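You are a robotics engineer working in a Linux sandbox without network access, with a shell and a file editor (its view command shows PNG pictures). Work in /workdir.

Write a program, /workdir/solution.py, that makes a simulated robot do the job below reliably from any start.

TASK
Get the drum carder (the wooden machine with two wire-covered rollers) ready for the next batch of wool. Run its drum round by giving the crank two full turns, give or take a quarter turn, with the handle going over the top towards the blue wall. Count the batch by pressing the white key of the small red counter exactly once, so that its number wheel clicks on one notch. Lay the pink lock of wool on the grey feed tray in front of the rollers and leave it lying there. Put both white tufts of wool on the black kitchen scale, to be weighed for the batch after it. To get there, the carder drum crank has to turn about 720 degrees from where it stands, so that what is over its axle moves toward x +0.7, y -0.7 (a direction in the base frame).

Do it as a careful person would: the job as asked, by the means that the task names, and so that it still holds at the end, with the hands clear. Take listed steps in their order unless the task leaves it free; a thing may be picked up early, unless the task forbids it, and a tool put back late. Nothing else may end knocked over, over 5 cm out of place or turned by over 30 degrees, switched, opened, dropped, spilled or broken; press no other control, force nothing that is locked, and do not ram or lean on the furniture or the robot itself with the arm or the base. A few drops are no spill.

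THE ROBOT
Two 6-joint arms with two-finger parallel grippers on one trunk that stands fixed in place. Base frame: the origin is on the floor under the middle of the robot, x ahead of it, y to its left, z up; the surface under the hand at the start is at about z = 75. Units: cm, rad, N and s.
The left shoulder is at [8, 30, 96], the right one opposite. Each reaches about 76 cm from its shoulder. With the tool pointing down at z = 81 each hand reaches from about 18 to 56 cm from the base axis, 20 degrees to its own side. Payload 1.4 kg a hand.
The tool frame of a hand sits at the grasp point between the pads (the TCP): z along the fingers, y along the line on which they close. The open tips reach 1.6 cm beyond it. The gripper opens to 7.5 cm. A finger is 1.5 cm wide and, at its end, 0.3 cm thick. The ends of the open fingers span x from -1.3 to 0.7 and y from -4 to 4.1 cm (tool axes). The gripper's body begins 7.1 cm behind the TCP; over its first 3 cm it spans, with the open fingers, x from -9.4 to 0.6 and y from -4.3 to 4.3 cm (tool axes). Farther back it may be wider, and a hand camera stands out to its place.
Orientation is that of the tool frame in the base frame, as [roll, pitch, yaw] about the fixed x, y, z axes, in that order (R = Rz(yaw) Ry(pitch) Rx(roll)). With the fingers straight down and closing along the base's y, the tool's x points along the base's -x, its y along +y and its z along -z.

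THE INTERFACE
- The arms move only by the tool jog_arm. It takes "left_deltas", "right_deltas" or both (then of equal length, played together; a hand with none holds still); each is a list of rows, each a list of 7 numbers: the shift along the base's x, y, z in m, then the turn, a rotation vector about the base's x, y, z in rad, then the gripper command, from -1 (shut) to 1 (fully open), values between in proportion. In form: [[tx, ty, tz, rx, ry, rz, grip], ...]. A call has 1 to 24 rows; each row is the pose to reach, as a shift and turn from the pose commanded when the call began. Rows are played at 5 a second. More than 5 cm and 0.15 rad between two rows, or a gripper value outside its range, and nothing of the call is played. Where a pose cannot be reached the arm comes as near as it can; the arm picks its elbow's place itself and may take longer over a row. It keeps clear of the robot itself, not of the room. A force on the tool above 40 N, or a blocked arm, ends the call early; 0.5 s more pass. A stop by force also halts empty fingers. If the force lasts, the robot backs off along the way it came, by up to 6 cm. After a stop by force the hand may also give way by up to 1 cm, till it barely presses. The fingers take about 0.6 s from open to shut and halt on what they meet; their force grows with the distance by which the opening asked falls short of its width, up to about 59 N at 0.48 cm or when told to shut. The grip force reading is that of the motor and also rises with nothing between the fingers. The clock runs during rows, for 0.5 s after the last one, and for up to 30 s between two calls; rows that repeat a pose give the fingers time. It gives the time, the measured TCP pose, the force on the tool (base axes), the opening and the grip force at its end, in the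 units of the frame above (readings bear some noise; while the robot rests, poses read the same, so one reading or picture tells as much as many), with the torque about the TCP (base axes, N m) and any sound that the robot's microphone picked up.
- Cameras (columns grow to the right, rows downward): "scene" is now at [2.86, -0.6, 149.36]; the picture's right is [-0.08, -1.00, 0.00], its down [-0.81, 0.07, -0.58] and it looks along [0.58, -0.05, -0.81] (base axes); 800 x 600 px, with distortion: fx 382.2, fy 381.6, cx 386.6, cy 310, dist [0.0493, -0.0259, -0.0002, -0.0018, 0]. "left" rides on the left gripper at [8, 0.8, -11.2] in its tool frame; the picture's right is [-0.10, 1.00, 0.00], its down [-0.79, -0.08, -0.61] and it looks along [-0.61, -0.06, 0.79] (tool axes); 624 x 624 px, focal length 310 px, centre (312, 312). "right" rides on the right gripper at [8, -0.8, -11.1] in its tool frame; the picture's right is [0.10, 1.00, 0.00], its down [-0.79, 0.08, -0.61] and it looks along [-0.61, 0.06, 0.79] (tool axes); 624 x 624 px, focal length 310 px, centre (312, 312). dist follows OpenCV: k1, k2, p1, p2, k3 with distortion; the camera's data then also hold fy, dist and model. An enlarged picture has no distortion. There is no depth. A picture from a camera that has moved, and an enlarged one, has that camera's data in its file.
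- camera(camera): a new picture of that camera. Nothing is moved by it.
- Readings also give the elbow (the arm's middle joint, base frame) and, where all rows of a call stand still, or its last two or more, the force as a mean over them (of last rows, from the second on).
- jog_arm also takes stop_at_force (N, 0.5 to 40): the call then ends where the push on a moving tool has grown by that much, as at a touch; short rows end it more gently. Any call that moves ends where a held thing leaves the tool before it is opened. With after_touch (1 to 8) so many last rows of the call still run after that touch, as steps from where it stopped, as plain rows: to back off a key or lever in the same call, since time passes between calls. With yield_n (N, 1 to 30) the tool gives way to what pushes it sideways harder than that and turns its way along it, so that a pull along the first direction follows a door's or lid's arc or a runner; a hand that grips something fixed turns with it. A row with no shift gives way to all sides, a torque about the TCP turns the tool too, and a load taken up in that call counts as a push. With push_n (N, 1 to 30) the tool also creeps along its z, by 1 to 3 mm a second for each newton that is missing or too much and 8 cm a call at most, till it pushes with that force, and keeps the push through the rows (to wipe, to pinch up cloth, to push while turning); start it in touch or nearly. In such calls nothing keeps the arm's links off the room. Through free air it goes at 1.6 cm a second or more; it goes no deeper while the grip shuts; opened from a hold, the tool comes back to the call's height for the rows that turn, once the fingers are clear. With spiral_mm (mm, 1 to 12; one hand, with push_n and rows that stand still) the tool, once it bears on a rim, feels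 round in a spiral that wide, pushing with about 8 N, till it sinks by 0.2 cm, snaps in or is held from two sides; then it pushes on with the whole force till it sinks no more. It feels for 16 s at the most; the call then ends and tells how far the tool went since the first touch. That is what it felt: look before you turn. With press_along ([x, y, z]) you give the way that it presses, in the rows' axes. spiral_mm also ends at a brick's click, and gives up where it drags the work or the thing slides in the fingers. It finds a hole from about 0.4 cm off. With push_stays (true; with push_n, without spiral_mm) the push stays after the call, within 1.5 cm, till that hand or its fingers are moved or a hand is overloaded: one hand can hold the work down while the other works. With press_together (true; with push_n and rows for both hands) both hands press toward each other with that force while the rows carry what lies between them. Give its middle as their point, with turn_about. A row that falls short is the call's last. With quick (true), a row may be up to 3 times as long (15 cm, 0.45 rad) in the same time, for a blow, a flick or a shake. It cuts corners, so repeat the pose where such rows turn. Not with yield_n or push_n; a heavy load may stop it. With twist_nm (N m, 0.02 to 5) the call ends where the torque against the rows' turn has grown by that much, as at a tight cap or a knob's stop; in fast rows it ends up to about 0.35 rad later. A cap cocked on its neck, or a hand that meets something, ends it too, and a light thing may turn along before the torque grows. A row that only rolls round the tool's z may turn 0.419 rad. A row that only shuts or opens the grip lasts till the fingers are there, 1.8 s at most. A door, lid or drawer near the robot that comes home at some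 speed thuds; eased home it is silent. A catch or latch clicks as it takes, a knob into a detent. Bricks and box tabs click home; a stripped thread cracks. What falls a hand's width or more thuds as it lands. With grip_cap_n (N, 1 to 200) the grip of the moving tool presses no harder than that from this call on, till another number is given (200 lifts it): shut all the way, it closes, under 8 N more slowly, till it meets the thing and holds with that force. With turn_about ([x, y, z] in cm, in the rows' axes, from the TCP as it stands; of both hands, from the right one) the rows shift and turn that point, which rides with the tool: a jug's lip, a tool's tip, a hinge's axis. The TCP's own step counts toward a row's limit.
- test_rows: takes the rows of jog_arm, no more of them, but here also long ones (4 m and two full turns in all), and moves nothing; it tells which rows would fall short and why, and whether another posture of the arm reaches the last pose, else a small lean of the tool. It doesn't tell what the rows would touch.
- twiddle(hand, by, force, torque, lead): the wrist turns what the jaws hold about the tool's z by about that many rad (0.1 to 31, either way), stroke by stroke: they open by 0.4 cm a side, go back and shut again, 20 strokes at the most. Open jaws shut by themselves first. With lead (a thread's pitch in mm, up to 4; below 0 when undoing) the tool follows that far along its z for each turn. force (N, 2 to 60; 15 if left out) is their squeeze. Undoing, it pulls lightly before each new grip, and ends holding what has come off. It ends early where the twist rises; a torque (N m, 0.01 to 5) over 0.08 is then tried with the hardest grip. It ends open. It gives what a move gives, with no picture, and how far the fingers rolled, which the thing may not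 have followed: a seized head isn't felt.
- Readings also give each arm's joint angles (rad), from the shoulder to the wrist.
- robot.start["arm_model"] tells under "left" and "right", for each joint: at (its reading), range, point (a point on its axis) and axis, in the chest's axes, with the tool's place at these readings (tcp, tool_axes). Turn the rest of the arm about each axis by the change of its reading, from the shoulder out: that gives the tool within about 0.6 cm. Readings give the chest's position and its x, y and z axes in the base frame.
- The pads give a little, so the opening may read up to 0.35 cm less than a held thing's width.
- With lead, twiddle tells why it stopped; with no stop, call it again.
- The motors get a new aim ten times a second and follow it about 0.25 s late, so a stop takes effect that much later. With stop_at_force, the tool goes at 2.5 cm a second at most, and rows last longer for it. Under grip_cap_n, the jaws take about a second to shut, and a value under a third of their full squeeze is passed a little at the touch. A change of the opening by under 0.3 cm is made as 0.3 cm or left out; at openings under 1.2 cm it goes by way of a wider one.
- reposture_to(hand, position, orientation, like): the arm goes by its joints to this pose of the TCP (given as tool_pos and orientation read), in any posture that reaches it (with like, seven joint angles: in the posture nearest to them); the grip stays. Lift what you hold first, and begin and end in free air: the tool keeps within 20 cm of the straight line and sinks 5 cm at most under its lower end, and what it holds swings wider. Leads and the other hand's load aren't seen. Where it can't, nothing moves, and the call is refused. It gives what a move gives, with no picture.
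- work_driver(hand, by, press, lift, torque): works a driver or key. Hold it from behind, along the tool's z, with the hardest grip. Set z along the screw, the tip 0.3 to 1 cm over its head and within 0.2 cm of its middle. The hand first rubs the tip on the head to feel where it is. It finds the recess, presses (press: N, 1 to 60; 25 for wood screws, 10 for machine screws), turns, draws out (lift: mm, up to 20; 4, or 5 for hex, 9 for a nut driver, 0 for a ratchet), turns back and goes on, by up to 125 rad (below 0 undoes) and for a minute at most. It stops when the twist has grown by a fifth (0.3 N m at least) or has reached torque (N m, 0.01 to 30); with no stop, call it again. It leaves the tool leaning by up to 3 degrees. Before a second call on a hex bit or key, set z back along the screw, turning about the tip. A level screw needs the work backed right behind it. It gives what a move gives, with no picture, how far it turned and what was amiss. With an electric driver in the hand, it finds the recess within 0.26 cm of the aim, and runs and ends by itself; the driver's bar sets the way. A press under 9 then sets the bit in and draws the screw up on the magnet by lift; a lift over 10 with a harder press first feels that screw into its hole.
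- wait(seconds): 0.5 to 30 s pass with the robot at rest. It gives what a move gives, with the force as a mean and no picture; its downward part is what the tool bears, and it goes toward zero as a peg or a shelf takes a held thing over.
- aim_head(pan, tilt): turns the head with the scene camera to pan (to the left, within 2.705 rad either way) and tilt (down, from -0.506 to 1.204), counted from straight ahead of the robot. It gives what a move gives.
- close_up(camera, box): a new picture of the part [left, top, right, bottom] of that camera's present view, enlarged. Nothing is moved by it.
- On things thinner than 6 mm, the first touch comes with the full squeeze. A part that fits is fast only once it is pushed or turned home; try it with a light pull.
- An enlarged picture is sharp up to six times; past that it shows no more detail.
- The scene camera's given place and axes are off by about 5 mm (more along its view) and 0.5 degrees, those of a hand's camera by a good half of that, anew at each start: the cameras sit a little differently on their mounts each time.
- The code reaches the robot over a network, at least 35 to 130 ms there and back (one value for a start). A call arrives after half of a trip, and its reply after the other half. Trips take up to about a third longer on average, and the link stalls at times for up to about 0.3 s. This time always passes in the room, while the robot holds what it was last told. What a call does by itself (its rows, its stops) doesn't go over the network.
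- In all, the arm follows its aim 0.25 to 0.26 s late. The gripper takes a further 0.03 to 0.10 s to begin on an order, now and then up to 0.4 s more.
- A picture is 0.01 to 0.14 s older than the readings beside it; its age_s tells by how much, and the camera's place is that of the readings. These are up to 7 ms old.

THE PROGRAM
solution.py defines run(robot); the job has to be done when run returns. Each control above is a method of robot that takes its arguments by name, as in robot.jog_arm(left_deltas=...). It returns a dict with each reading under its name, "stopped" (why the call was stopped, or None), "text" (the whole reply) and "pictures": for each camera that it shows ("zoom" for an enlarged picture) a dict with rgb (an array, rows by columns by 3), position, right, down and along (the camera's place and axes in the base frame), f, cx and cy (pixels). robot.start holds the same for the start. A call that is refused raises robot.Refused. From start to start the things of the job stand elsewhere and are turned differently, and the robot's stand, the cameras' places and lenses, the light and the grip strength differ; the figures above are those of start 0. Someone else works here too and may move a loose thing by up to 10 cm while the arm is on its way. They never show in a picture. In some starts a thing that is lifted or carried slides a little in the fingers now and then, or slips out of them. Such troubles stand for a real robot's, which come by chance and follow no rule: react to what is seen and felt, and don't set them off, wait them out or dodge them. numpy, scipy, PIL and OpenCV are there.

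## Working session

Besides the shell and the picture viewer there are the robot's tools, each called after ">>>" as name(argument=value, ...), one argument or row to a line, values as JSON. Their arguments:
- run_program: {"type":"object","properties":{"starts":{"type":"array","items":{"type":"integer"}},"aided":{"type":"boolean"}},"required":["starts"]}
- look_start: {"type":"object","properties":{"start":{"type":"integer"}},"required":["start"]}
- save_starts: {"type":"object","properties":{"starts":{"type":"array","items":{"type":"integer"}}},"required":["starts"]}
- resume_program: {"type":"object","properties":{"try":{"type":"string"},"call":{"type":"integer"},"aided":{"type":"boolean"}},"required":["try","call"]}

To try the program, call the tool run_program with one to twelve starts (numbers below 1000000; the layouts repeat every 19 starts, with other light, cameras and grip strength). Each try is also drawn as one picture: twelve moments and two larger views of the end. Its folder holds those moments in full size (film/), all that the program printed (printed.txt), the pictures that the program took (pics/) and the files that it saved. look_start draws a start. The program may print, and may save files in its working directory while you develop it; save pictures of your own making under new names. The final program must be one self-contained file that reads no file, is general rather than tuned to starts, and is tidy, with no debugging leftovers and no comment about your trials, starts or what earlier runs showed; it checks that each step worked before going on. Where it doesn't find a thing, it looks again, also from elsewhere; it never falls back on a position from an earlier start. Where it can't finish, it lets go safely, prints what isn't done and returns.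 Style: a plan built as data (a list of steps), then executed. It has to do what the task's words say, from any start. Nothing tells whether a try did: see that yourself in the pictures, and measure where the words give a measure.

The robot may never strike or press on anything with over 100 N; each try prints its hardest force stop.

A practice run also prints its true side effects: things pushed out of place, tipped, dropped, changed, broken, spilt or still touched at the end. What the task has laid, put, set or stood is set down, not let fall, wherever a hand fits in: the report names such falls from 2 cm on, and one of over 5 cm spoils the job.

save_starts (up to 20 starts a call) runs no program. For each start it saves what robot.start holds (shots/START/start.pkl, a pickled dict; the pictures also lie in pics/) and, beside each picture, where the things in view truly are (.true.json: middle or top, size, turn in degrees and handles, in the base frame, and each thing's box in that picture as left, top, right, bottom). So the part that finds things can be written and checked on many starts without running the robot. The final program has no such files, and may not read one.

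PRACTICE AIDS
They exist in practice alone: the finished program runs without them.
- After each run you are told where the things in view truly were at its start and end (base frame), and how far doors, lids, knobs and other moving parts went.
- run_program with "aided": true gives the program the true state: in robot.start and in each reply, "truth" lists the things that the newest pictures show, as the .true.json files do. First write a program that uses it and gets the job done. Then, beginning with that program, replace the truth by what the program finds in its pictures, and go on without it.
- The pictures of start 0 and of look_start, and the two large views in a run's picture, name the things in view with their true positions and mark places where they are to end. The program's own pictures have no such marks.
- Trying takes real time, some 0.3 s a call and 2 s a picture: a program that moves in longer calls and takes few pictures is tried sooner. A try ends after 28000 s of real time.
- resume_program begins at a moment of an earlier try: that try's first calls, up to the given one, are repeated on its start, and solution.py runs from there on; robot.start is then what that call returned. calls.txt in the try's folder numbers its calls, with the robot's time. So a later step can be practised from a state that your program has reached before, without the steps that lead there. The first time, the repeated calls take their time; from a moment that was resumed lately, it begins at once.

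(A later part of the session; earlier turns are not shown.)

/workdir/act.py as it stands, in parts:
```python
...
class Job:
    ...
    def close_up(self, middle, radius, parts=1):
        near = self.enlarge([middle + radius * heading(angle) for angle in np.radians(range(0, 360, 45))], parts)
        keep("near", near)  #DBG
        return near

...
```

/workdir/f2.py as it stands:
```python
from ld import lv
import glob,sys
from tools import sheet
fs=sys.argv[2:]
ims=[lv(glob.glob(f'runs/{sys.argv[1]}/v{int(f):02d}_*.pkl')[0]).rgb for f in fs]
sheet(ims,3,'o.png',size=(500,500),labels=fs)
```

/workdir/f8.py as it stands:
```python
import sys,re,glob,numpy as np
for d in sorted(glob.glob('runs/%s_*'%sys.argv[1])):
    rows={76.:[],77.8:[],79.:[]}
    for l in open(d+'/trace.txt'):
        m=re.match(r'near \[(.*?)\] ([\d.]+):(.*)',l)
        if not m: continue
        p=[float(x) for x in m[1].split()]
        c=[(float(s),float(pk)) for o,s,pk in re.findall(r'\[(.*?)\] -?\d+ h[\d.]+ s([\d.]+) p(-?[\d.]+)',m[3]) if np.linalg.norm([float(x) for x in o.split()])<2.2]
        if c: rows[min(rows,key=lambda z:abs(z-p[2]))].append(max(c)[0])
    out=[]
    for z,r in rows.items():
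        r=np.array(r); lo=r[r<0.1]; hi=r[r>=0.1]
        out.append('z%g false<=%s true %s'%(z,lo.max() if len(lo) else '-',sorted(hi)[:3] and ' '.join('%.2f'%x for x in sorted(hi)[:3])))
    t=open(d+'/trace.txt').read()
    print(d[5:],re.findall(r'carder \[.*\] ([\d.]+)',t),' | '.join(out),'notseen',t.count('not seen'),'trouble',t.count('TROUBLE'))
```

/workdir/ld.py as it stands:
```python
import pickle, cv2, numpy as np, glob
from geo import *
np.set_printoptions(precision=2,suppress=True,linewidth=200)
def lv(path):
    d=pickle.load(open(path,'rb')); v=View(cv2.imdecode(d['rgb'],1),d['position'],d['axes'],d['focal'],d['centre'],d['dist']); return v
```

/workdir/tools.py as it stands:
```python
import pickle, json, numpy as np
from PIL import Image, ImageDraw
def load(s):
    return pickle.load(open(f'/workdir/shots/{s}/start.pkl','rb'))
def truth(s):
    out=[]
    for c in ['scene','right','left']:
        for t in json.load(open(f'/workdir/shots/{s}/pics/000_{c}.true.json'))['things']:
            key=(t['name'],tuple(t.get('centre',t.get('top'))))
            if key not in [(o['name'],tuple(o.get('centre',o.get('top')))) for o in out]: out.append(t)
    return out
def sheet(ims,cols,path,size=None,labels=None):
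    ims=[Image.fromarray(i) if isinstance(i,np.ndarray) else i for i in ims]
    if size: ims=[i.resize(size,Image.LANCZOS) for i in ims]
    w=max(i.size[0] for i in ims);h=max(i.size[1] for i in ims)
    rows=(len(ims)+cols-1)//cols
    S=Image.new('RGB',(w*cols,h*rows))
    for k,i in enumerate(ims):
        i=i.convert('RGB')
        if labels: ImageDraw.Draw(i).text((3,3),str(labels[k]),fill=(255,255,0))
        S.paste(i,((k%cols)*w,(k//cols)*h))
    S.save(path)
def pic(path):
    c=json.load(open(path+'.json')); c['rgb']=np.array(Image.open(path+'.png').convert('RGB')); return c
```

>>> run_program(
  starts=[47,48,49,50,51,52],
)

```text
start 47: the program ran to its end; ended at 354 s after 262 calls; force stops 0; side effects: none; picture: runs/031_start47/film.png
truly, at the start (base frame, cm): carder drum crank middle [79.5, -20.2, 85.8], turned to 0.0 degrees (shut 0.0, open 360.0); counter key middle [29.8, -15.4, 80.7], slid to -0.0 (shut 0.0, open 0.5); lock of wool middle [36.4, 10.3, 76.0], turned -135.0 degrees; feed tray of the carder top [63.8, -4.4, 78.0], turned -135.0 degrees; lock of wool middle [42.5, 8.1, 76.0], turned 28.0 degrees; kitchen scale pan top [45.1, -33.8, 76.8], turned -135.0 degrees; wisp of wool middle [40.2, -11.0, 76.1], turned 69.0 degrees; kitchen scale tare button middle [33.9, -30.3, 76.9], slid to -0.0 (shut 0.0, open 0.2); number wheel middle [31.1, -13.6, 77.7], turned to -0.0 degrees (shut 0.0, open 360.0); row counter middle [31.1, -14.1, 77.5], turned -135.0 degrees; kitchen scale middle [43.8, -32.5, 75.9], turned -135.0 degrees; index card middle [23.7, -42.1, 75.0], turned -135.0 degrees; sanding block middle [48.8, 17.7, 76.5], turned -45.0 degrees; ink pad middle [34.6, -51.6, 75.8], turned -135.0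 degrees; sponge middle [29.0, -2.1, 76.6]; cone of yarn middle [21.6, -56.2, 80.9], turned -135.0 degrees
truly, at the end (base frame, cm): carder drum crank middle [79.5, -20.2, 85.8], turned to 718.8 degrees (shut 0.0, open 360.0); counter key middle [29.8, -15.4, 80.7], slid to -0.0 (shut 0.0, open 0.5); lock of wool middle [63.2, -4.9, 79.0], turned -140.0 degrees; feed tray of the carder top [63.8, -4.4, 78.0], turned -135.0 degrees; lock of wool middle [41.3, -31.5, 77.8], turned 45.0 degrees; kitchen scale pan top [45.1, -33.8, 76.8], turned -135.0 degrees; wisp of wool middle [45.8, -36.7, 77.9], turned 46.0 degrees; cone of yarn middle [21.6, -56.2, 80.9], turned -135.0 degrees; index card middle [23.7, -42.1, 75.0], turned -135.0 degrees; ink pad middle [34.6, -51.6, 75.8], turned -135.0 degrees; rubber stamp middle [30.4, -64.3, 78.9], turned -135.0 degrees; kitchen scale tare button middle [33.9, -30.3, 76.9], slid to -0.0 (shut 0.0, open 0.2); measuring jug middle [45.3, -62.2, 82.2], turned -115.0 degrees; weaving comb middle [19.1, -67.2, 75.5], turned -135.0 degrees; kitchen scale middle [43.8, -32.5, 75.9], turned -135.0 degrees; sanding block middle [48.8, 17.7, 76.5], turned -45.0 degrees
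truly, parts that move: carder drum crank turns from 0 (shut) to 360 (open) degrees: 0 at the start, 0 to 718.8 on the way, 718.8 at the end; counter key slides from 0 (shut) to 5 (open) mm: -0 at the start, -0 to 5 on the way, -0 at the end; kitchen scale tare button slides from 0 (shut) to 2 (open) mm: -0 at the start, -0 to -0 on the way, -0 at the end; number wheel turns from 0 (shut) to 360 (open) degrees: -0 at the start, -0 to 35.8 on the way, 35.8 at the end; mister trigger turns from 0 (shut) to 20 (open) degrees: -0 at the start, -0 to -0 on the way, -0 at the end; carder feed roller turns from 0 (shut) to 360 (open) degrees: 0 at the start, 0 to 143.8 on the way, 143.8 at the end; top notions cabinet drawer slides from 0 (shut) to 315 (open) mm: 0 at the start, 0 to 0 on the way, 0 at the end; second notions cabinet drawer slides from 0 (shut) to 315 (open) mm: 0 at the start, 0 to 0 on the way, 0 at the end
All steps are done.

start 48: the program ran to its end; ended at 384 s after 280 calls; force stops 0; side effects: none; picture: runs/031_start48/film.png
truly, at the start (base frame, cm): carder drum crank middle [79.5, -20.2, 85.8], turned to 0.0 degrees (shut 0.0, open 360.0); counter key middle [29.8, -15.4, 80.7], slid to -0.0 (shut 0.0, open 0.5); lock of wool middle [36.4, 10.3, 76.0], turned -135.0 degrees; feed tray of the carder top [63.8, -4.4, 78.0], turned -135.0 degrees; lock of wool middle [39.4, 5.3, 76.0], turned -122.0 degrees; kitchen scale pan top [45.1, -33.8, 76.8], turned -135.0 degrees; wisp of wool middle [40.1, -11.7, 76.1], turned -71.0 degrees; kitchen scale tare button middle [33.9, -30.3, 76.9], slid to -0.0 (shut 0.0, open 0.2); number wheel middle [31.1, -13.6, 77.7], turned to -0.0 degrees (shut 0.0, open 360.0);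 row counter middle [31.1, -14.1, 77.5], turned -135.0 degrees; index card middle [23.7, -42.1, 75.0], turned -135.0 degrees; kitchen scale middle [43.8, -32.5, 75.9], turned -135.0 degrees; sanding block middle [48.8, 17.7, 76.5], turned -45.0 degrees; ink pad middle [34.6, -51.6, 75.8], turned -135.0 degrees; cone of yarn middle [21.6, -56.2, 80.9], turned -135.0 degrees; sponge middle [29.0, -2.1, 76.6]
truly, at the end (base frame, cm): carder drum crank middle [79.5, -20.2, 85.8], turned to 716.2 degrees (shut 0.0, open 360.0); counter key middle [29.8, -15.4, 80.7], slid to -0.0 (shut 0.0, open 0.5); lock of wool middle [63.3, -5.0, 79.0], turned -139.0 degrees; feed tray of the carder top [63.8, -4.4, 78.0], turned -135.0 degrees; lock of wool middle [42.3, -31.5, 77.8], turned -135.0 degrees; kitchen scale pan top [45.1, -33.8, 76.8], turned -135.0 degrees; wisp of wool middle [46.5, -36.6, 77.9], turned -134.0 degrees; cone of yarn middle [21.6, -56.2, 80.9], turned -135.0 degrees; index card middle [23.7, -42.1, 75.0], turned -135.0 degrees; ink pad middle [34.6, -51.6, 75.8], turned -135.0 degrees; rubber stamp middle [30.4, -64.3, 78.9], turned -135.0 degrees; kitchen scale tare button middle [33.9, -30.3, 76.9], slid to -0.0 (shut 0.0, open 0.2); measuring jug middle [45.3, -62.2, 82.2], turned -115.0 degrees; weaving comb middle [19.1, -67.2, 75.5], turned -135.0 degrees; kitchen scale middle [43.8, -32.5, 75.9], turned -135.0 degrees; sanding block middle [48.8, 17.7, 76.5], turned -45.0 degrees
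truly, parts that move: carder drum crank turns from 0 (shut) to 360 (open) degrees: 0 at the start, 0 to 717.1 on the way, 716.2 at the end; counter key slides from 0 (shut) to 5 (open) mm: -0 at the start, -0 to 5 on the way, -0 at the end; kitchen scale tare button slides from 0 (shut) to 2 (open) mm: -0 at the start, -0 to -0 on the way, -0 at the end; number wheel turns from 0 (shut) to 360 (open) degrees: -0 at the start, -0 to 35.7 on the way, 35.7 at the end; mister trigger turns from 0 (shut) to 20 (open) degrees: -0 at the start, -0 to -0 on the way, -0 at the end; carder feed roller turns from 0 (shut) to 360 (open) degrees: 0 at the start, 0 to 143.4 on the way, 143.2 at the end; top notions cabinet drawer slides from 0 (shut) to 315 (open) mm: 0 at the start, 0 to 0 on the way, 0 at the end; second notions cabinet drawer slides from 0 (shut) to 315 (open) mm: 0 at the start, 0 to 0 on the way, 0 at the end
put the first white tuft on the scale: there is no wool in the fingers
All steps are done.

start 49: the program ran to its end; ended at 374 s after 265 calls; force stops 0; side effects: none; picture: runs/031_start49/film.png
truly, at the start (base frame, cm): carder drum crank middle [79.5, -20.2, 85.8], turned to 0.0 degrees (shut 0.0, open 360.0); counter key middle [29.8, -15.4, 80.7], slid to -0.0 (shut 0.0, open 0.5); lock of wool middle [36.4, 10.3, 76.0], turned -135.0 degrees; feed tray of the carder top [63.8, -4.4, 78.0], turned -135.0 degrees; lock of wool middle [42.9, 6.7, 76.0], turned -137.0 degrees; kitchen scale pan top [45.1, -33.8, 76.8], turned -135.0 degrees; wisp of wool middle [37.3, -7.7, 76.1], turned 50.0 degrees; kitchen scale tare button middle [33.9, -30.3, 76.9], slid to -0.0 (shut 0.0, open 0.2); number wheel middle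 [31.1, -13.6, 77.7], turned to -0.0 degrees (shut 0.0, open 360.0); row counter middle [31.1, -14.1, 77.5], turned -135.0 degrees; kitchen scale middle [43.8, -32.5, 75.9], turned -135.0 degrees; index card middle [23.7, -42.1, 75.0], turned -135.0 degrees; sanding block middle [48.8, 17.7, 76.5], turned -45.0 degrees; sponge middle [29.0, -2.1, 76.6]; ink pad middle [34.6, -51.6, 75.8], turned -135.0 degrees; cone of yarn middle [21.6, -56.2, 80.9], turned -135.0 degrees
truly, at the end (base frame, cm): carder drum crank middle [79.5, -20.2, 85.8], turned to 714.6 degrees (shut 0.0, open 360.0); counter key middle [29.8, -15.4, 80.7], slid to -0.0 (shut 0.0, open 0.5); lock of wool middle [62.9, -5.4, 79.0], turned -139.0 degrees; feed tray of the carder top [63.8, -4.4, 78.0], turned -135.0 degrees; lock of wool middle [42.7, -31.5, 77.8], turned -136.0 degrees; kitchen scale pan top [45.1, -33.8, 76.8], turned -135.0 degrees; wisp of wool middle [47.3, -35.9, 77.9], turned 44.0 degrees; cone of yarn middle [21.6, -56.2, 80.9], turned -135.0 degrees; index card middle [23.7, -42.1, 75.0], turned -135.0 degrees; ink pad middle [34.6, -51.6, 75.8], turned -135.0 degrees; rubber stamp middle [30.4, -64.3, 78.9], turned -135.0 degrees; kitchen scale tare button middle [33.9, -30.3, 76.9], slid to -0.0 (shut 0.0, open 0.2); weaving comb middle [19.1, -67.2, 75.5], turned -135.0 degrees; measuring jug middle [45.3, -62.2, 82.2], turned -115.0 degrees; kitchen scale middle [43.8, -32.5, 75.9], turned -135.0 degrees; sanding block middle [48.8, 17.7, 76.5], turned -45.0 degrees
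truly, parts that move: carder drum crank turns from 0 (shut) to 360 (open) degrees: 0 at the start, 0 to 715.2 on the way, 714.6 at the end; counter key slides from 0 (shut) to 5 (open) mm: -0 at the start, -0 to 5 on the way, -0 at the end; kitchen scale tare button slides from 0 (shut) to 2 (open) mm: -0 at the start, -0 to -0 on the way, -0 at the end; number wheel turns from 0 (shut) to 360 (open) degrees: -0 at the start, -0 to 35.7 on the way, 35.7 at the end; mister trigger turns from 0 (shut) to 20 (open) degrees: -0 at the start, -0 to -0 on the way, -0 at the end; carder feed roller turns from 0 (shut) to 360 (open) degrees: 0 at the start, 0 to 143 on the way, 142.9 at the end; top notions cabinet drawer slides from 0 (shut) to 315 (open) mm: 0 at the start, 0 to 0 on the way, 0 at the end; second notions cabinet drawer slides from 0 (shut) to 315 (open) mm: 0 at the start, 0 to 0 on the way, 0 at the end
lay the pink lock on the feed tray: the wool is not where it was
All steps are done.

start 50: the program ran to its end; ended at 335 s after 238 calls; force stops 0; side effects: none; picture: runs/031_start50/film.png
truly, at the start (base frame, cm): carder drum crank middle [75.9, -30.8, 85.8], turned to 0.0 degrees (shut 0.0, open 360.0); counter key middle [26.3, -26.0, 80.7], slid to -0.0 (shut 0.0, open 0.5); lock of wool middle [32.7, -1.6, 76.0], turned -140.0 degrees; feed tray of the carder top [60.2, -15.0, 78.0], turned -135.0 degrees; lock of wool middle [39.2, -2.8, 76.0], turned 41.0 degrees; kitchen scale pan top [41.6, -44.4, 76.8], turned -135.0 degrees; wisp of wool middle [38.3, -20.0, 76.1], turned 138.0 degrees; kitchen scale tare button middle [30.3, -40.9, 76.9], slid to -0.0 (shut 0.0, open 0.2); number wheel middle [27.6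, -24.2, 77.7], turned to -0.0 degrees (shut 0.0, open 360.0); row counter middle [27.6, -24.7, 77.5], turned -135.0 degrees; kitchen scale middle [40.3, -43.1, 75.9], turned -135.0 degrees; sponge middle [25.5, -12.7, 76.6]; index card middle [20.2, -52.7, 75.0], turned -135.0 degrees; sanding block middle [45.3, 7.1, 76.5], turned -45.0 degrees; ink pad middle [31.1, -62.2, 75.8], turned -135.0 degrees; wire drum brush middle [43.5, -7.4, 76.1], turned -135.0 degrees
truly, at the end (base frame, cm): carder drum crank middle [75.9, -30.8, 85.8], turned to 714.6 degrees (shut 0.0, open 360.0); counter key middle [26.3, -26.0, 80.7], slid to -0.0 (shut 0.0, open 0.5); lock of wool middle [59.7, -16.6, 79.0], turned -135.0 degrees; feed tray of the carder top [60.2, -15.0, 78.0], turned -135.0 degrees; lock of wool middle [38.3, -42.3, 77.8], turned 46.0 degrees; kitchen scale pan top [41.6, -44.4, 76.8], turned -135.0 degrees; wisp of wool middle [43.1, -46.6, 77.9], turned 46.0 degrees; kitchen scale tare button middle [30.3, -40.9, 76.9], slid to -0.0 (shut 0.0, open 0.2); index card middle [20.2, -52.7, 75.0], turned -135.0 degrees; ink pad middle [31.1, -62.2, 75.8], turned -135.0 degrees; kitchen scale middle [40.3, -43.1, 75.9], turned -135.0 degrees; cone of yarn middle [18.0, -66.8, 80.9], turned -135.0 degrees; row counter middle [27.6, -24.7, 77.5], turned -135.0 degrees; number wheel middle [27.6, -24.2, 77.7], turned to 35.7 degrees (shut 0.0, open 360.0); rubber stamp middle [26.9, -75.0, 78.9], turned -135.0 degrees; measuring jug middle [41.7, -72.8, 82.2], turned -115.0 degrees
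truly, parts that move: carder drum crank turns from 0 (shut) to 360 (open) degrees: 0 at the start, -0.1 to 714.6 on the way, 714.6 at the end; counter key slides from 0 (shut) to 5 (open) mm: -0 at the start, -0 to 5 on the way, -0 at the end; kitchen scale tare button slides from 0 (shut) to 2 (open) mm: -0 at the start, -0 to -0 on the way, -0 at the end; number wheel turns from 0 (shut) to 360 (open) degrees: -0 at the start, -0 to 35.7 on the way, 35.7 at the end; mister trigger turns from 0 (shut) to 20 (open) degrees: -0 at the start, -0 to -0 on the way, -0 at the end; carder feed roller turns from 0 (shut) to 360 (open) degrees: 0 at the start, 0 to 142.9 on the way, 142.9 at the end; top notions cabinet drawer slides from 0 (shut) to 315 (open) mm: 0 at the start, 0 to 0 on the way, 0 at the end; second notions cabinet drawer slides from 0 (shut) to 315 (open) mm: 0 at the start, 0 to 0 on the way, 0 at the end
All steps are done.

start 51: the program ran to its end; ended at 381 s after 264 calls; force stops 0; side effects: none; picture: runs/031_start51/film.png
truly, at the start (base frame, cm): carder drum crank middle [79.5, -20.2, 85.8], turned to 0.0 degrees (shut 0.0, open 360.0); counter key middle [29.8, -15.4, 80.7], slid to -0.0 (shut 0.0, open 0.5); lock of wool middle [36.4, 10.3, 76.0], turned -135.0 degrees; feed tray of the carder top [63.8, -4.4, 78.0], turned -135.0 degrees; lock of wool middle [40.3, 6.4, 76.0], turned -135.0 degrees; kitchen scale pan top [45.1, -33.8, 76.8], turned -135.0 degrees; wisp of wool middle [38.6, -8.1, 76.1], turned -69.0 degrees; number wheel middle [31.1, -13.6, 77.7], turned to -0.0 degrees (shut 0.0, open 360.0); row counter middle [31.1, -14.1, 77.5], turned -135.0 degrees; kitchen scale tare button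 middle [33.9, -30.3, 76.9], slid to -0.0 (shut 0.0, open 0.2); sponge middle [29.0, -2.1, 76.6]; kitchen scale middle [43.8, -32.5, 75.9], turned -135.0 degrees; sanding block middle [48.8, 17.7, 76.5], turned -45.0 degrees; index card middle [23.7, -42.1, 75.0], turned -135.0 degrees; wire drum brush middle [47.0, 3.2, 76.1], turned -135.0 degrees; ink pad middle [34.6, -51.6, 75.8], turned -135.0 degrees
truly, at the end (base frame, cm): carder drum crank middle [79.5, -20.2, 85.8], turned to 713.8 degrees (shut 0.0, open 360.0); counter key middle [29.8, -15.4, 80.7], slid to -0.0 (shut 0.0, open 0.5); lock of wool middle [62.8, -4.7, 79.0], turned -141.0 degrees; feed tray of the carder top [63.8, -4.4, 78.0], turned -135.0 degrees; lock of wool middle [42.3, -30.6, 77.8], turned -136.0 degrees; kitchen scale pan top [45.1, -33.8, 76.8], turned -135.0 degrees; wisp of wool middle [46.2, -36.4, 77.9], turned -134.0 degrees; cone of yarn middle [21.6, -56.2, 80.9], turned -135.0 degrees; index card middle [23.7, -42.1, 75.0], turned -135.0 degrees; ink pad middle [34.6, -51.6, 75.8], turned -135.0 degrees; rubber stamp middle [30.4, -64.3, 78.9], turned -135.0 degrees; kitchen scale tare button middle [33.9, -30.3, 76.9], slid to -0.0 (shut 0.0, open 0.2); weaving comb middle [19.1, -67.2, 75.5], turned -135.0 degrees; measuring jug middle [45.3, -62.2, 82.2], turned -115.0 degrees; kitchen scale middle [43.8, -32.5, 75.9], turned -135.0 degrees; sanding block middle [48.8, 17.7, 76.5], turned -45.0 degrees
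truly, parts that move: carder drum crank turns from 0 (shut) to 360 (open) degrees: 0 at the start, 0 to 714 on the way, 713.8 at the end; counter key slides from 0 (shut) to 5 (open) mm: -0 at the start, -0 to 5 on the way, -0 at the end; number wheel turns from 0 (shut) to 360 (open) degrees: -0 at the start, -0 to 35.7 on the way, 35.7 at the end; kitchen scale tare button slides from 0 (shut) to 2 (open) mm: -0 at the start, -0 to -0 on the way, -0 at the end; mister trigger turns from 0 (shut) to 20 (open) degrees: -0 at the start, -0 to -0 on the way, -0 at the end; carder feed roller turns from 0 (shut) to 360 (open) degrees: 0 at the start, 0 to 142.8 on the way, 142.8 at the end; top notions cabinet drawer slides from 0 (shut) to 315 (open) mm: 0 at the start, 0 to 0 on the way, 0 at the end; second notions cabinet drawer slides from 0 (shut) to 315 (open) mm: 0 at the start, 0 to 0 on the way, 0 at the end
put the second white tuft on the scale: the wool is not where it was
All steps are done.

start 52: the program ran to its end; ended at 333 s after 236 calls; force stops 0; side effects: none; picture: runs/031_start52/film.png
truly, at the start (base frame, cm): carder drum crank middle [79.5, -20.2, 85.8], turned to 0.0 degrees (shut 0.0, open 360.0); counter key middle [29.8, -15.4, 80.7], slid to -0.0 (shut 0.0, open 0.5); lock of wool middle [36.4, 10.3, 76.0], turned -135.0 degrees; feed tray of the carder top [63.8, -4.4, 78.0], turned -135.0 degrees; lock of wool middle [40.3, 6.4, 76.0], turned -135.0 degrees; kitchen scale pan top [45.1, -33.8, 76.8], turned -135.0 degrees; wisp of wool middle [38.6, -8.8, 76.1], turned 146.0 degrees; kitchen scale tare button middle [33.9, -30.3, 76.9], slid to -0.0 (shut 0.0, open 0.2); number wheel middle [31.1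, -13.6, 77.7], turned to -0.0 degrees (shut 0.0, open 360.0); row counter middle [31.1, -14.1, 77.5], turned -135.0 degrees; kitchen scale middle [43.8, -32.5, 75.9], turned -135.0 degrees; index card middle [23.7, -42.1, 75.0], turned -135.0 degrees; sanding block middle [48.8, 17.7, 76.5], turned -45.0 degrees; sponge middle [29.0, -2.1, 76.6]; ink pad middle [34.6, -51.6, 75.8], turned -135.0 degrees; cone of yarn middle [21.6, -56.2, 80.9], turned -135.0 degrees
truly, at the end (base frame, cm): carder drum crank middle [79.5, -20.2, 85.8], turned to 715.3 degrees (shut 0.0, open 360.0); counter key middle [29.8, -15.4, 80.7], slid to -0.0 (shut 0.0, open 0.5); lock of wool middle [63.3, -5.0, 79.0], turned -135.0 degrees; feed tray of the carder top [63.8, -4.4, 78.0], turned -135.0 degrees; lock of wool middle [42.5, -31.3, 77.8], turned -135.0 degrees; kitchen scale pan top [45.1, -33.8, 76.8], turned -135.0 degrees; wisp of wool middle [47.5, -35.3, 77.9], turned -137.0 degrees; cone of yarn middle [21.6, -56.2, 80.9], turned -135.0 degrees; index card middle [23.7, -42.1, 75.0], turned -135.0 degrees; ink pad middle [34.6, -51.6, 75.8], turned -135.0 degrees; rubber stamp middle [30.4, -64.3, 78.9], turned -135.0 degrees; kitchen scale tare button middle [33.9, -30.3, 76.9], slid to -0.0 (shut 0.0, open 0.2); measuring jug middle [45.3, -62.2, 82.2], turned -115.0 degrees; weaving comb middle [19.1, -67.2, 75.5], turned -135.0 degrees; kitchen scale middle [43.8, -32.5, 75.9], turned -135.0 degrees; sanding block middle [48.8, 17.7, 76.5], turned -45.0 degrees
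truly, parts that move: carder drum crank turns from 0 (shut) to 360 (open) degrees: 0 at the start, 0 to 716.3 on the way, 715.3 at the end; counter key slides from 0 (shut) to 5 (open) mm: -0 at the start, -0 to 5 on the way, -0 at the end; kitchen scale tare button slides from 0 (shut) to 2 (open) mm: -0 at the start, -0 to -0 on the way, -0 at the end; number wheel turns from 0 (shut) to 360 (open) degrees: -0 at the start, -0 to 35.7 on the way, 35.7 at the end; mister trigger turns from 0 (shut) to 20 (open) degrees: -0 at the start, -0 to -0 on the way, -0 at the end; carder feed roller turns from 0 (shut) to 360 (open) degrees: 0 at the start, 0 to 143.3 on the way, 143.1 at the end; top notions cabinet drawer slides from 0 (shut) to 315 (open) mm: 0 at the start, 0 to 0 on the way, 0 at the end; second notions cabinet drawer slides from 0 (shut) to 315 (open) mm: 0 at the start, 0 to 0 on the way, 0 at the end
All steps are done.
```

```bash
cd /workdir; python f8.py 031; grep -h carry runs/031_*/trace.txt | tr '\n' ' '; echo; grep -c NOREG runs/031_*/trace.txt; grep -n -B14 -A12 TROUBLE runs/031_start48/trace.txt | cut -c1-200
```

```text
031_start47 ['0.81'] z76 false<=- true 0.21 0.50 0.52 | z77.8 false<=- true 0.51 0.51 0.56 | z79 false<=- true 0.29 0.30 0.30 notseen 0 trouble 0
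031_start48 ['0.78'] z76 false<=0.04 true 0.11 0.21 0.26 | z77.8 false<=- true 0.43 0.43 0.57 | z79 false<=- true 0.21 0.21 0.21 notseen 0 trouble 1
031_start49 ['0.83'] z76 false<=0.01 true 0.44 0.44 0.49 | z77.8 false<=- true 0.51 0.51 0.62 | z79 false<=- true 0.26 0.26 0.26 notseen 0 trouble 1
031_start50 ['0.90'] z76 false<=- true 0.43 0.50 0.54 | z77.8 false<=- true 0.52 0.52 0.70 | z79 false<=- true 0.18 0.18 0.18 notseen 0 trouble 0
031_start51 ['0.74'] z76 false<=0.05 true 0.17 0.20 0.36 | z77.8 false<=- true 0.51 0.52 0.52 | z79 false<=- true 0.25 0.25 0.25 notseen 0 trouble 1
031_start52 ['0.93'] z76 false<=- true 0.29 0.41 0.61 | z77.8 false<=- true 0.58 0.58 0.73 | z79 false<=- true 0.12 0.12 0.12 notseen 0 trouble 0
carry 8.5 carry 8.5 carry 8.5 carry 8.5 carry 8.5 carry 8.5 carry 8.5 carry 8.5 carry 8.5 carry 8.5 carry 8.5 carry 8.5 carry 8.5 carry 8.5 carry 8.5 carry 8.5 carry 8.5 carry 8.5 
runs/031_start47/trace.txt:0
runs/031_start48/trace.txt:0
runs/031_start49/trace.txt:0
runs/031_start50/trace.txt:0
runs/031_start51/trace.txt:0
runs/031_start52/trace.txt:0
113-near [39.8  5.8 76. ] 0.45: [0.1 0.1] -6 h0.62 s0.62 p0.03
114-near [64.  -4.4 79. ] 0.08: [-0.2 -0.2] -6 h0.23 s0.21 p0.32
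115-tufts [ 40.4 -10.6  76. ] 114 p0.03 s0.59 [39.9  5.9 76. ] 59 p0.03 s0.62 [63.8 -4.5 79. ] 42 p0.32 s0.21
116-pose the wool [ 40.4 -10.6  77. ] [-0.   0.1 -1. ] crowd 0.2
117-fly [-0.1 -0.3  0.1] 0.01
118-fly [ 0.3 -0.1  0.5] 0.02
119-calib [-0.1 -0.6 -0.2] [-1.  1. -1.  1.  1.  4.]
120-near [ 40.4 -10.6  76. ] 0.59: [-0.2  0.1] 0 h0.35 s0.27 p0.03
121-pose the wool [ 40.3 -10.6  77. ] [-0.   0.1 -1. ] crowd 0.2
122-creep [0.1 0.  0.1] 97.0
123-calib [-0.   0.2  0.1] [-0.  1. -1.  1.  1.  4.]
124-near [ 40.2 -10.5  76. ] 0.35: [ 0.1 -0.2] 0 h0.12 s0.04 p0.04
125-creep [0.3 0.4 0.8] 99.0
126-shut 0.0 [-0.   0.   0.8] 
127:TROUBLE put the first white tuft on the scale there is no wool in the fingers 
128-fly [-0.2 -0.2 -0.6] 0.02
129-fly [-0.3 -0.1  0. ] 0.01
130-keyscore 0.128
131-near [ 40.3 -10.9  76. ] 0.54: [-0.2  0.1] -11 h0.61 s0.61 p0.04 [-3.9  0.1] 78 h0.02 s0.01 p0.15
132-near [39.8  5.8 76. ] 0.45: [0.1 0.1] -6 h0.62 s0.62 p0.03
133-near [64.  -4.4 79. ] 0.08: [-0.2 -0.2] -6 h0.24 s0.21 p0.32
134-tufts [ 40.2 -10.8  76. ] 108 p0.04 s0.61 [39.9  5.9 76. ] 59 p0.03 s0.62 [63.8 -4.5 79. ] 42 p0.32 s0.21
135-pose the wool [ 40.2 -10.9  77. ] [-0.   0.1 -1. ] crowd 0.2
136-fly [-0.2 -0.1  0.3] 0.01
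137-fly [ 0.3 -0.1  0.5] 0.02
138-calib [ 0.  -0.1 -0.1] [-0.  1. -1.  1.  1.  5.]
139-near [ 40.2 -10.8  76. ] 0.61: [ 0.1 -0.2] 11 h0.43 s0.36 p0.04
```

```bash
cd /workdir; sed -n 139,160p runs/031_start48/trace.txt | cut -c1-200; grep -h "^shut\|^down" runs/031_*/trace.txt; ls runs/031_start48/*.pkl | sed 's/.*\///' | tr '\n' ' '
```

```text
near [ 40.2 -10.8  76. ] 0.61: [ 0.1 -0.2] 11 h0.43 s0.36 p0.04
pose the wool [ 40.3 -11.1  77. ] [-0.   0.1 -1. ] crowd 0.1
creep [-0.1 -0.2 -0.1] 100.0
calib [0.  0.1 0.1] [-0.  1. -1.  1.  1.  4.]
near [ 40.2 -11.   76. ] 0.43: [-0.2  0.1] 0 h0.20 s0.11 p0.04
creep [0.1 0.  0.1] 101.0
shut 2.3 [-0.1 -0.  -0.1] 
pose the place for the wool [ 47.7 -35.8  78.6] [ 0.1  0.1 -1. ] crowd 0.0
carry 8.5
fly [-0.4 -0.1 -0.7] 0.02
fly [-0.1 -0.   0.2] 0.01
calib [0.2 0.9 0. ] [ 1.  1. -1.  1.  0.  5.]
creep [ 0. -0. -0.] 83.0
creep [0.  0.  0.4] 86.0
down 2.3 [0.5, -0.2, 4.4] 
fly [-0.2  0.1 -0.8] 0.02
fly [ 0.1 -0.2 -0. ] 0.01
keyscore 0.126
near [ 47.  -35.7  77.8] 0.51: [0.1 0.1] -5 h0.43 s0.43 p0.01
near [39.8  5.8 76. ] 0.43: [0.1 0.1] -6 h0.62 s0.62 p0.03
near [43.1  1.3 76. ] 0.08: [ 0.1 -0.2] 0 h0.06 s0.03 p0.17
near [64.  -4.4 79. ] 0.08: [-0.2 -0.2] -6 h0.23 s0.21 p0.32
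shut 1.89 [ 0.1 -0.1 -0.1] 
down 1.89 [6.4, 2.5, 3.0] 
shut 2.11 [-0.   0.  -0.2] 
down 2.11 [1.9, 0.3, 1.5] 
shut 2.0 [ 0.   0.  -0.1] 
down 1.89 [3.9, -0.5, 4.2] 
shut 2.0 [-0.2 -0.  -0.3] 
down 2.0 [6.5, 1.6, -0.4] 
shut 0.0 [-0.   0.   0.8] 
shut 2.3 [-0.1 -0.  -0.1] 
down 2.3 [0.5, -0.2, 4.4] 
shut 2.02 [ 0.1 -0.1 -0.3] 
down 2.02 [-1.4, 1.5, 5.7] 
shut 2.0 [-0.   0.  -0.3] 
down 1.98 [-3.5, -1.1, 3.2] 
shut 2.12 [-0.2 -0.1 -0.2] 
down 2.12 [4.2, -0.7, 0.8] 
shut 1.89 [-0.1  0.2 -0.2] 
down 1.89 [-0.1, 0.3, 1.3] 
shut 1.99 [-0.1  0.1  0. ] 
down 1.99 [0.5, 0.4, 4.2] 
shut 2.31 [-0.1 -0.  -0.1] 
down 2.27 [-0.7, 1.1, 2.6] 
shut 1.99 [-0.  -0.1 -0.2] 
down 1.99 [2.3, 0.7, 4.5] 
shut 2.02 [ 0.  -0.1  0. ] 
down 2.02 [2.2, 0.8, 4.3] 
shut 2.25 [0. 0. 0.] 
down 2.25 [0.4, -0.3, 2.4] 
shut 1.89 [-0.1 -0.3 -0.4] 
down 1.89 [0.4, -0.1, 1.3] 
shut 2.07 [ 0.  -0.3 -0.2] 
down 2.07 [1.0, 1.2, 2.7] 
shut 2.21 [-0.1 -0.1 -0.1] 
down 2.21 [1.8, 0.4, 1.7] 
shut 2.02 [-0.   0.  -0.1] 
down 2.02 [0.4, 0.3, 1.7] 
v01_survey.pkl v02_survey.pkl v03_hand.pkl v04_hand.pkl v05_hand.pkl v06_survey.pkl v07_hand.pkl v08_near.pkl v09_hand.pkl v10_near.pkl v11_survey.pkl v12_near.pkl v13_near.pkl v14_near.pkl v15_hand.pkl v16_near.pkl v17_hand.pkl v18_near.pkl v19_hand.pkl v20_survey.pkl v21_near.pkl v22_near.pkl v23_near.pkl v24_near.pkl v25_near.pkl v26_near.pkl v27_hand.pkl v28_near.pkl v29_hand.pkl v30_near.pkl v31_survey.pkl v32_near.pkl v33_near.pkl v34_near.pkl v35_hand.pkl v36_near.pkl v37_hand.pkl v38_near.pkl v39_hand.pkl v40_survey.pkl v41_near.pkl v42_near.pkl v43_near.pkl v44_near.pkl v45_near.pkl v46_near.pkl v47_near.pkl v48_near.pkl v49_hand.pkl v50_near.pkl v51_hand.pkl v52_near.pkl v53_hand.pkl v54_survey.pkl v55_near.pkl v56_near.pkl v57_near.pkl v58_near.pkl v59_near.pkl v60_near.pkl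 v61_near.pkl v62_near.pkl v63_near.pkl 
```

```bash
cd /workdir; python f2.py 031_start48 27 29 30 35 37 38; grep -n "" runs/031_start48/calls.txt | sed -n 150,200p | cut -c1-160
```

```text
150:150 179.3 s jog_arm
151:151 180.1 s jog_arm
152:152 180.9 s jog_arm
153:153 182.3 s jog_arm
154:154 183.4 s jog_arm
155:155 185.0 s jog_arm
156:156 188.4 s jog_arm
157:157 189.5 s aim_head
158:158 189.5 s camera
159:159 189.6 s close_up
160:160 189.7 s close_up
161:161 189.7 s close_up
162:162 189.8 s close_up
163:163 196.4 s close_up
164:164 197.0 s close_up
165:165 197.6 s close_up
166:166 204.0 s close_up
167:167 204.7 s close_up
168:168 205.4 s close_up
169:169 211.4 s jog_arm
170:170 212.4 s jog_arm
171:171 213.6 s wait
172:172 213.7 s camera
173:173 215.0 s close_up
174:174 216.5 s jog_arm
175:175 217.8 s jog_arm
176:176 218.7 s jog_arm
177:177 219.4 s jog_arm
178:178 220.7 s wait
179:179 220.7 s camera
180:180 221.7 s close_up
181:181 223.7 s jog_arm
182:182 224.4 s jog_arm
183:183 225.2 s jog_arm
184:184 231.6 s jog_arm
185:185 233.1 s jog_arm
186:186 234.7 s jog_arm
187:187 240.1 s jog_arm
188:188 241.2 s aim_head
189:189 241.2 s camera
190:190 241.3 s close_up
191:191 241.3 s close_up
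192:192 241.4 s close_up
193:193 241.5 s close_up
194:194 249.1 s close_up
195:195 249.8 s close_up
196:196 250.5 s close_up
197:197 256.7 s jog_arm
198:198 257.6 s jog_arm
199:199 259.0 s wait
200:200 259.1 s camera
```

View /workdir/o.png

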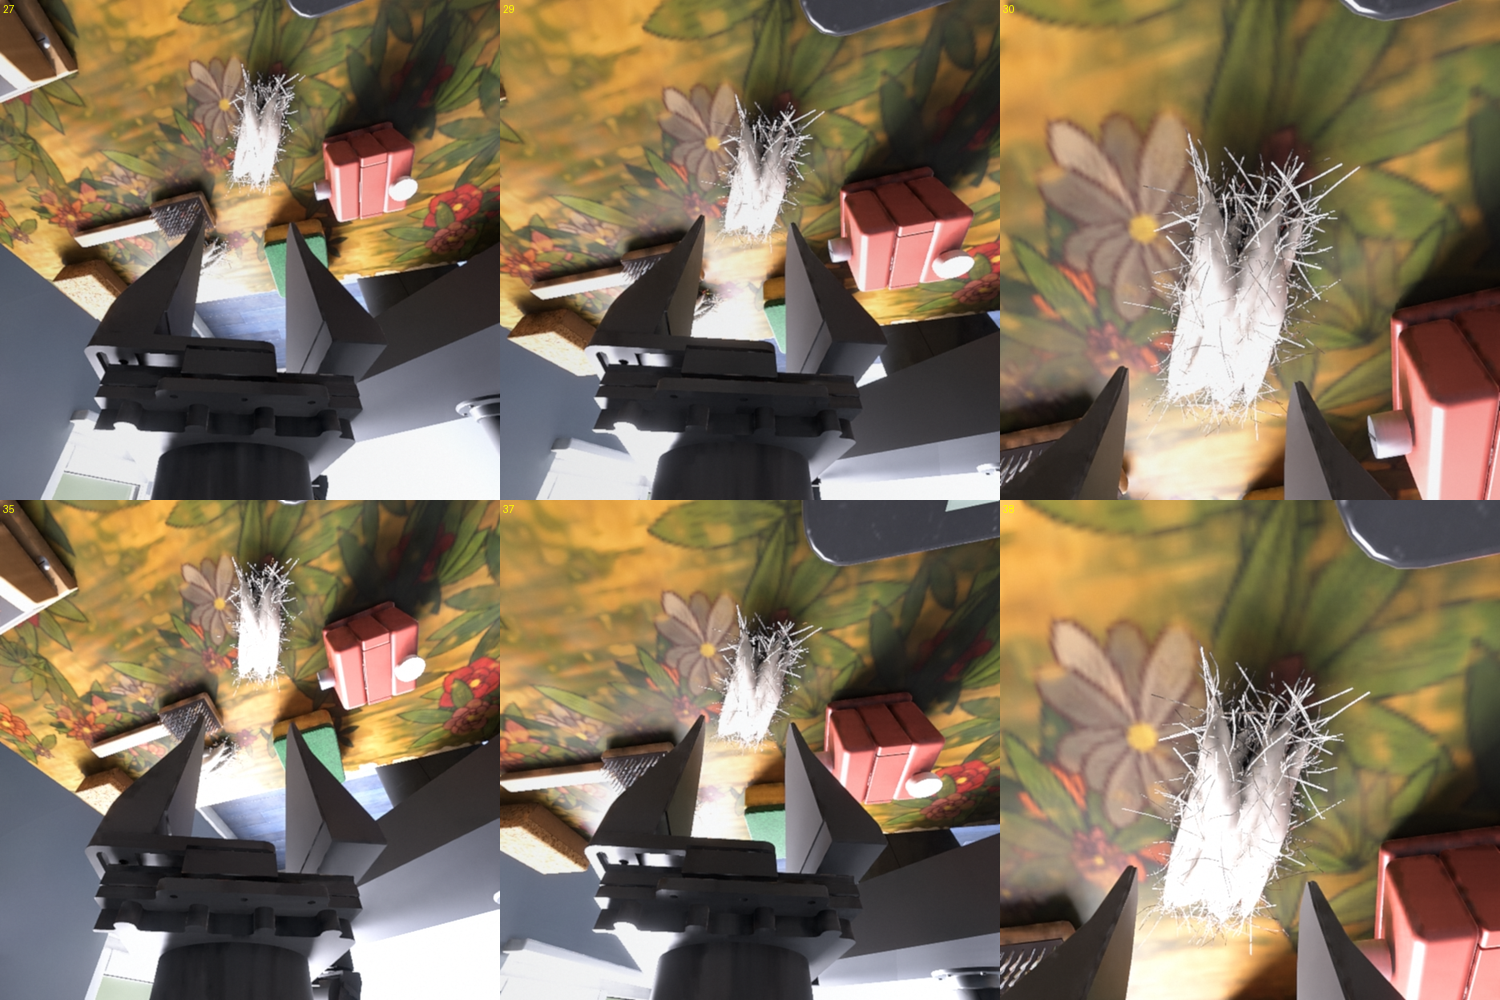

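```bash
cd /workdir; cp solution.py tmp/sol_031.py; cat > solution.py <<'E'
def run(robot):
    s=robot.start
    print({k:s[k] for k in ('right_tool_pos','right_orientation','right_contact_force','right_gripper_width','right_joint angles')})
    r=robot.wait(seconds=1.0)
    print({k:r[k] for k in ('right_tool_pos','right_contact_force','right_ft_torque')})
    r=robot.camera(camera='right'); r=robot.camera(camera='left')
    print([(t['name'],t['centre']) for t in robot.camera(camera='right').get('truth',[]) if 'wisp' in t['name']])
    robot.camera(camera='scene')
    robot.close_up(camera='scene',box=[250,280,500,500])
E
```

```text
(no output)
```

>>> resume_program(
  try="031_start48",
  call=183,
  aided=true,
)

```text
start 48: the program ran to its end; ended at 227 s after 6 calls; force stops 0; side effects: wool wisp is still touched; picture: runs/032_start48/film.png
truly, at the start (base frame, cm): carder drum crank middle [79.5, -20.2, 85.8], turned to 0.0 degrees (shut 0.0, open 360.0); counter key middle [29.8, -15.4, 80.7], slid to -0.0 (shut 0.0, open 0.5); lock of wool middle [36.4, 10.3, 76.0], turned -135.0 degrees; feed tray of the carder top [63.8, -4.4, 78.0], turned -135.0 degrees; lock of wool middle [39.4, 5.3, 76.0], turned -122.0 degrees; kitchen scale pan top [45.1, -33.8, 76.8], turned -135.0 degrees; wisp of wool middle [40.1, -11.7, 76.1], turned -71.0 degrees; kitchen scale tare button middle [33.9, -30.3, 76.9], slid to -0.0 (shut 0.0, open 0.2); number wheel middle [31.1, -13.6, 77.7], turned to -0.0 degrees (shut 0.0, open 360.0); row counter middle [31.1, -14.1, 77.5], turned -135.0 degrees; index card middle [23.7, -42.1, 75.0], turned -135.0 degrees; kitchen scale middle [43.8, -32.5, 75.9], turned -135.0 degrees; sanding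 block middle [48.8, 17.7, 76.5], turned -45.0 degrees; ink pad middle [34.6, -51.6, 75.8], turned -135.0 degrees; cone of yarn middle [21.6, -56.2, 80.9], turned -135.0 degrees; sponge middle [29.0, -2.1, 76.6]
truly, at the end (base frame, cm): carder drum crank middle [79.5, -20.2, 85.8], turned to 716.2 degrees (shut 0.0, open 360.0); counter key middle [29.8, -15.4, 80.7], slid to -0.0 (shut 0.0, open 0.5); lock of wool middle [63.3, -5.0, 79.0], turned -139.0 degrees; lock of wool middle [39.4, 5.3, 76.0], turned -122.0 degrees; wisp of wool middle [40.1, -11.7, 75.7], turned -70.0 degrees; number wheel middle [31.1, -13.6, 77.7], turned to 35.7 degrees (shut 0.0, open 360.0); row counter middle [31.1, -14.1, 77.5], turned -135.0 degrees; wire drum brush middle [47.0, 3.2, 76.1], turned -135.0 degrees; sponge middle [29.0, -2.1, 76.6]; kitchen scale tare button middle [33.9, -30.3, 76.9], slid to -0.0 (shut 0.0, open 0.2); kitchen scale middle [43.8, -32.5, 75.9], turned -135.0 degrees; top notions cabinet drawer middle [43.7, -2.7, 53.7], slid to 0.0 (shut 0.0, open 31.5); sanding block middle [48.8, 17.7, 76.5], turned -45.0 degrees; carder feed roller middle [70.8, -12.5, 81.6], turned to 143.2 degrees (shut 0.0, open 360.0); second notions cabinet drawer middle [43.7, -2.7, 44.1], slid to 0.0 (shut 0.0, open 31.5); index card middle [23.7, -42.1, 75.0], turned -135.0 degrees
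truly, parts that move: carder drum crank turns from 0 (shut) to 360 (open) degrees: 0 at the start, 0 to 717.1 on the way, 716.2 at the end; counter key slides from 0 (shut) to 5 (open) mm: -0 at the start, -0 to 5 on the way, -0 at the end; kitchen scale tare button slides from 0 (shut) to 2 (open) mm: -0 at the start, -0 to -0 on the way, -0 at the end; number wheel turns from 0 (shut) to 360 (open) degrees: -0 at the start, -0 to 35.7 on the way, 35.7 at the end; mister trigger turns from 0 (shut) to 20 (open) degrees: -0 at the start, -0 to -0 on the way, -0 at the end; carder feed roller turns from 0 (shut) to 360 (open) degrees: 0 at the start, 0 to 143.4 on the way, 143.2 at the end; top notions cabinet drawer slides from 0 (shut) to 315 (open) mm: 0 at the start, 0 to 0 on the way, 0 at the end; second notions cabinet drawer slides from 0 (shut) to 315 (open) mm: 0 at the start, 0 to 0 on the way, 0 at the end
{'right_tool_pos': [40.66, -9.61, 77.88], 'right_orientation': [-3.105, 0.105, -1.065], 'right_contact_force': [0.6, 0.5, 10.6], 'right_gripper_width': 4.99, 'right_joint angles': [0.599, 0.681, 0.0, 1.731, 0.682, 1.47, -1.475]}
{'right_tool_pos': [40.66, -9.62, 77.87], 'right_contact_force': [-1.0, 0.6, 11.6], 'right_ft_torque': [-0.1, 0.41, -0.02]}
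[('wisp of wool', [40.1, -11.7, 75.7])]
```

```bash
cd /workdir; ls runs/032_start48/pics; python - <<'E'
import glob,cv2
from tools import sheet
fs=sorted(glob.glob('runs/032_start48/pics/*.png'))
fs=[f for f in fs if 'right' in f or 'zoom' in f][-3:]
print(fs)
sheet([cv2.imread(f)[...,::-1] for f in fs],3,'o.png',size=(620,620),labels=fs)
E
```

```text
216_right.json
216_right.png
217_left.json
217_left.png
218_right.json
218_right.png
219_scene.json
219_scene.png
220_zoom.json
220_zoom.png
['runs/032_start48/pics/216_right.png', 'runs/032_start48/pics/218_right.png', 'runs/032_start48/pics/220_zoom.png']
```

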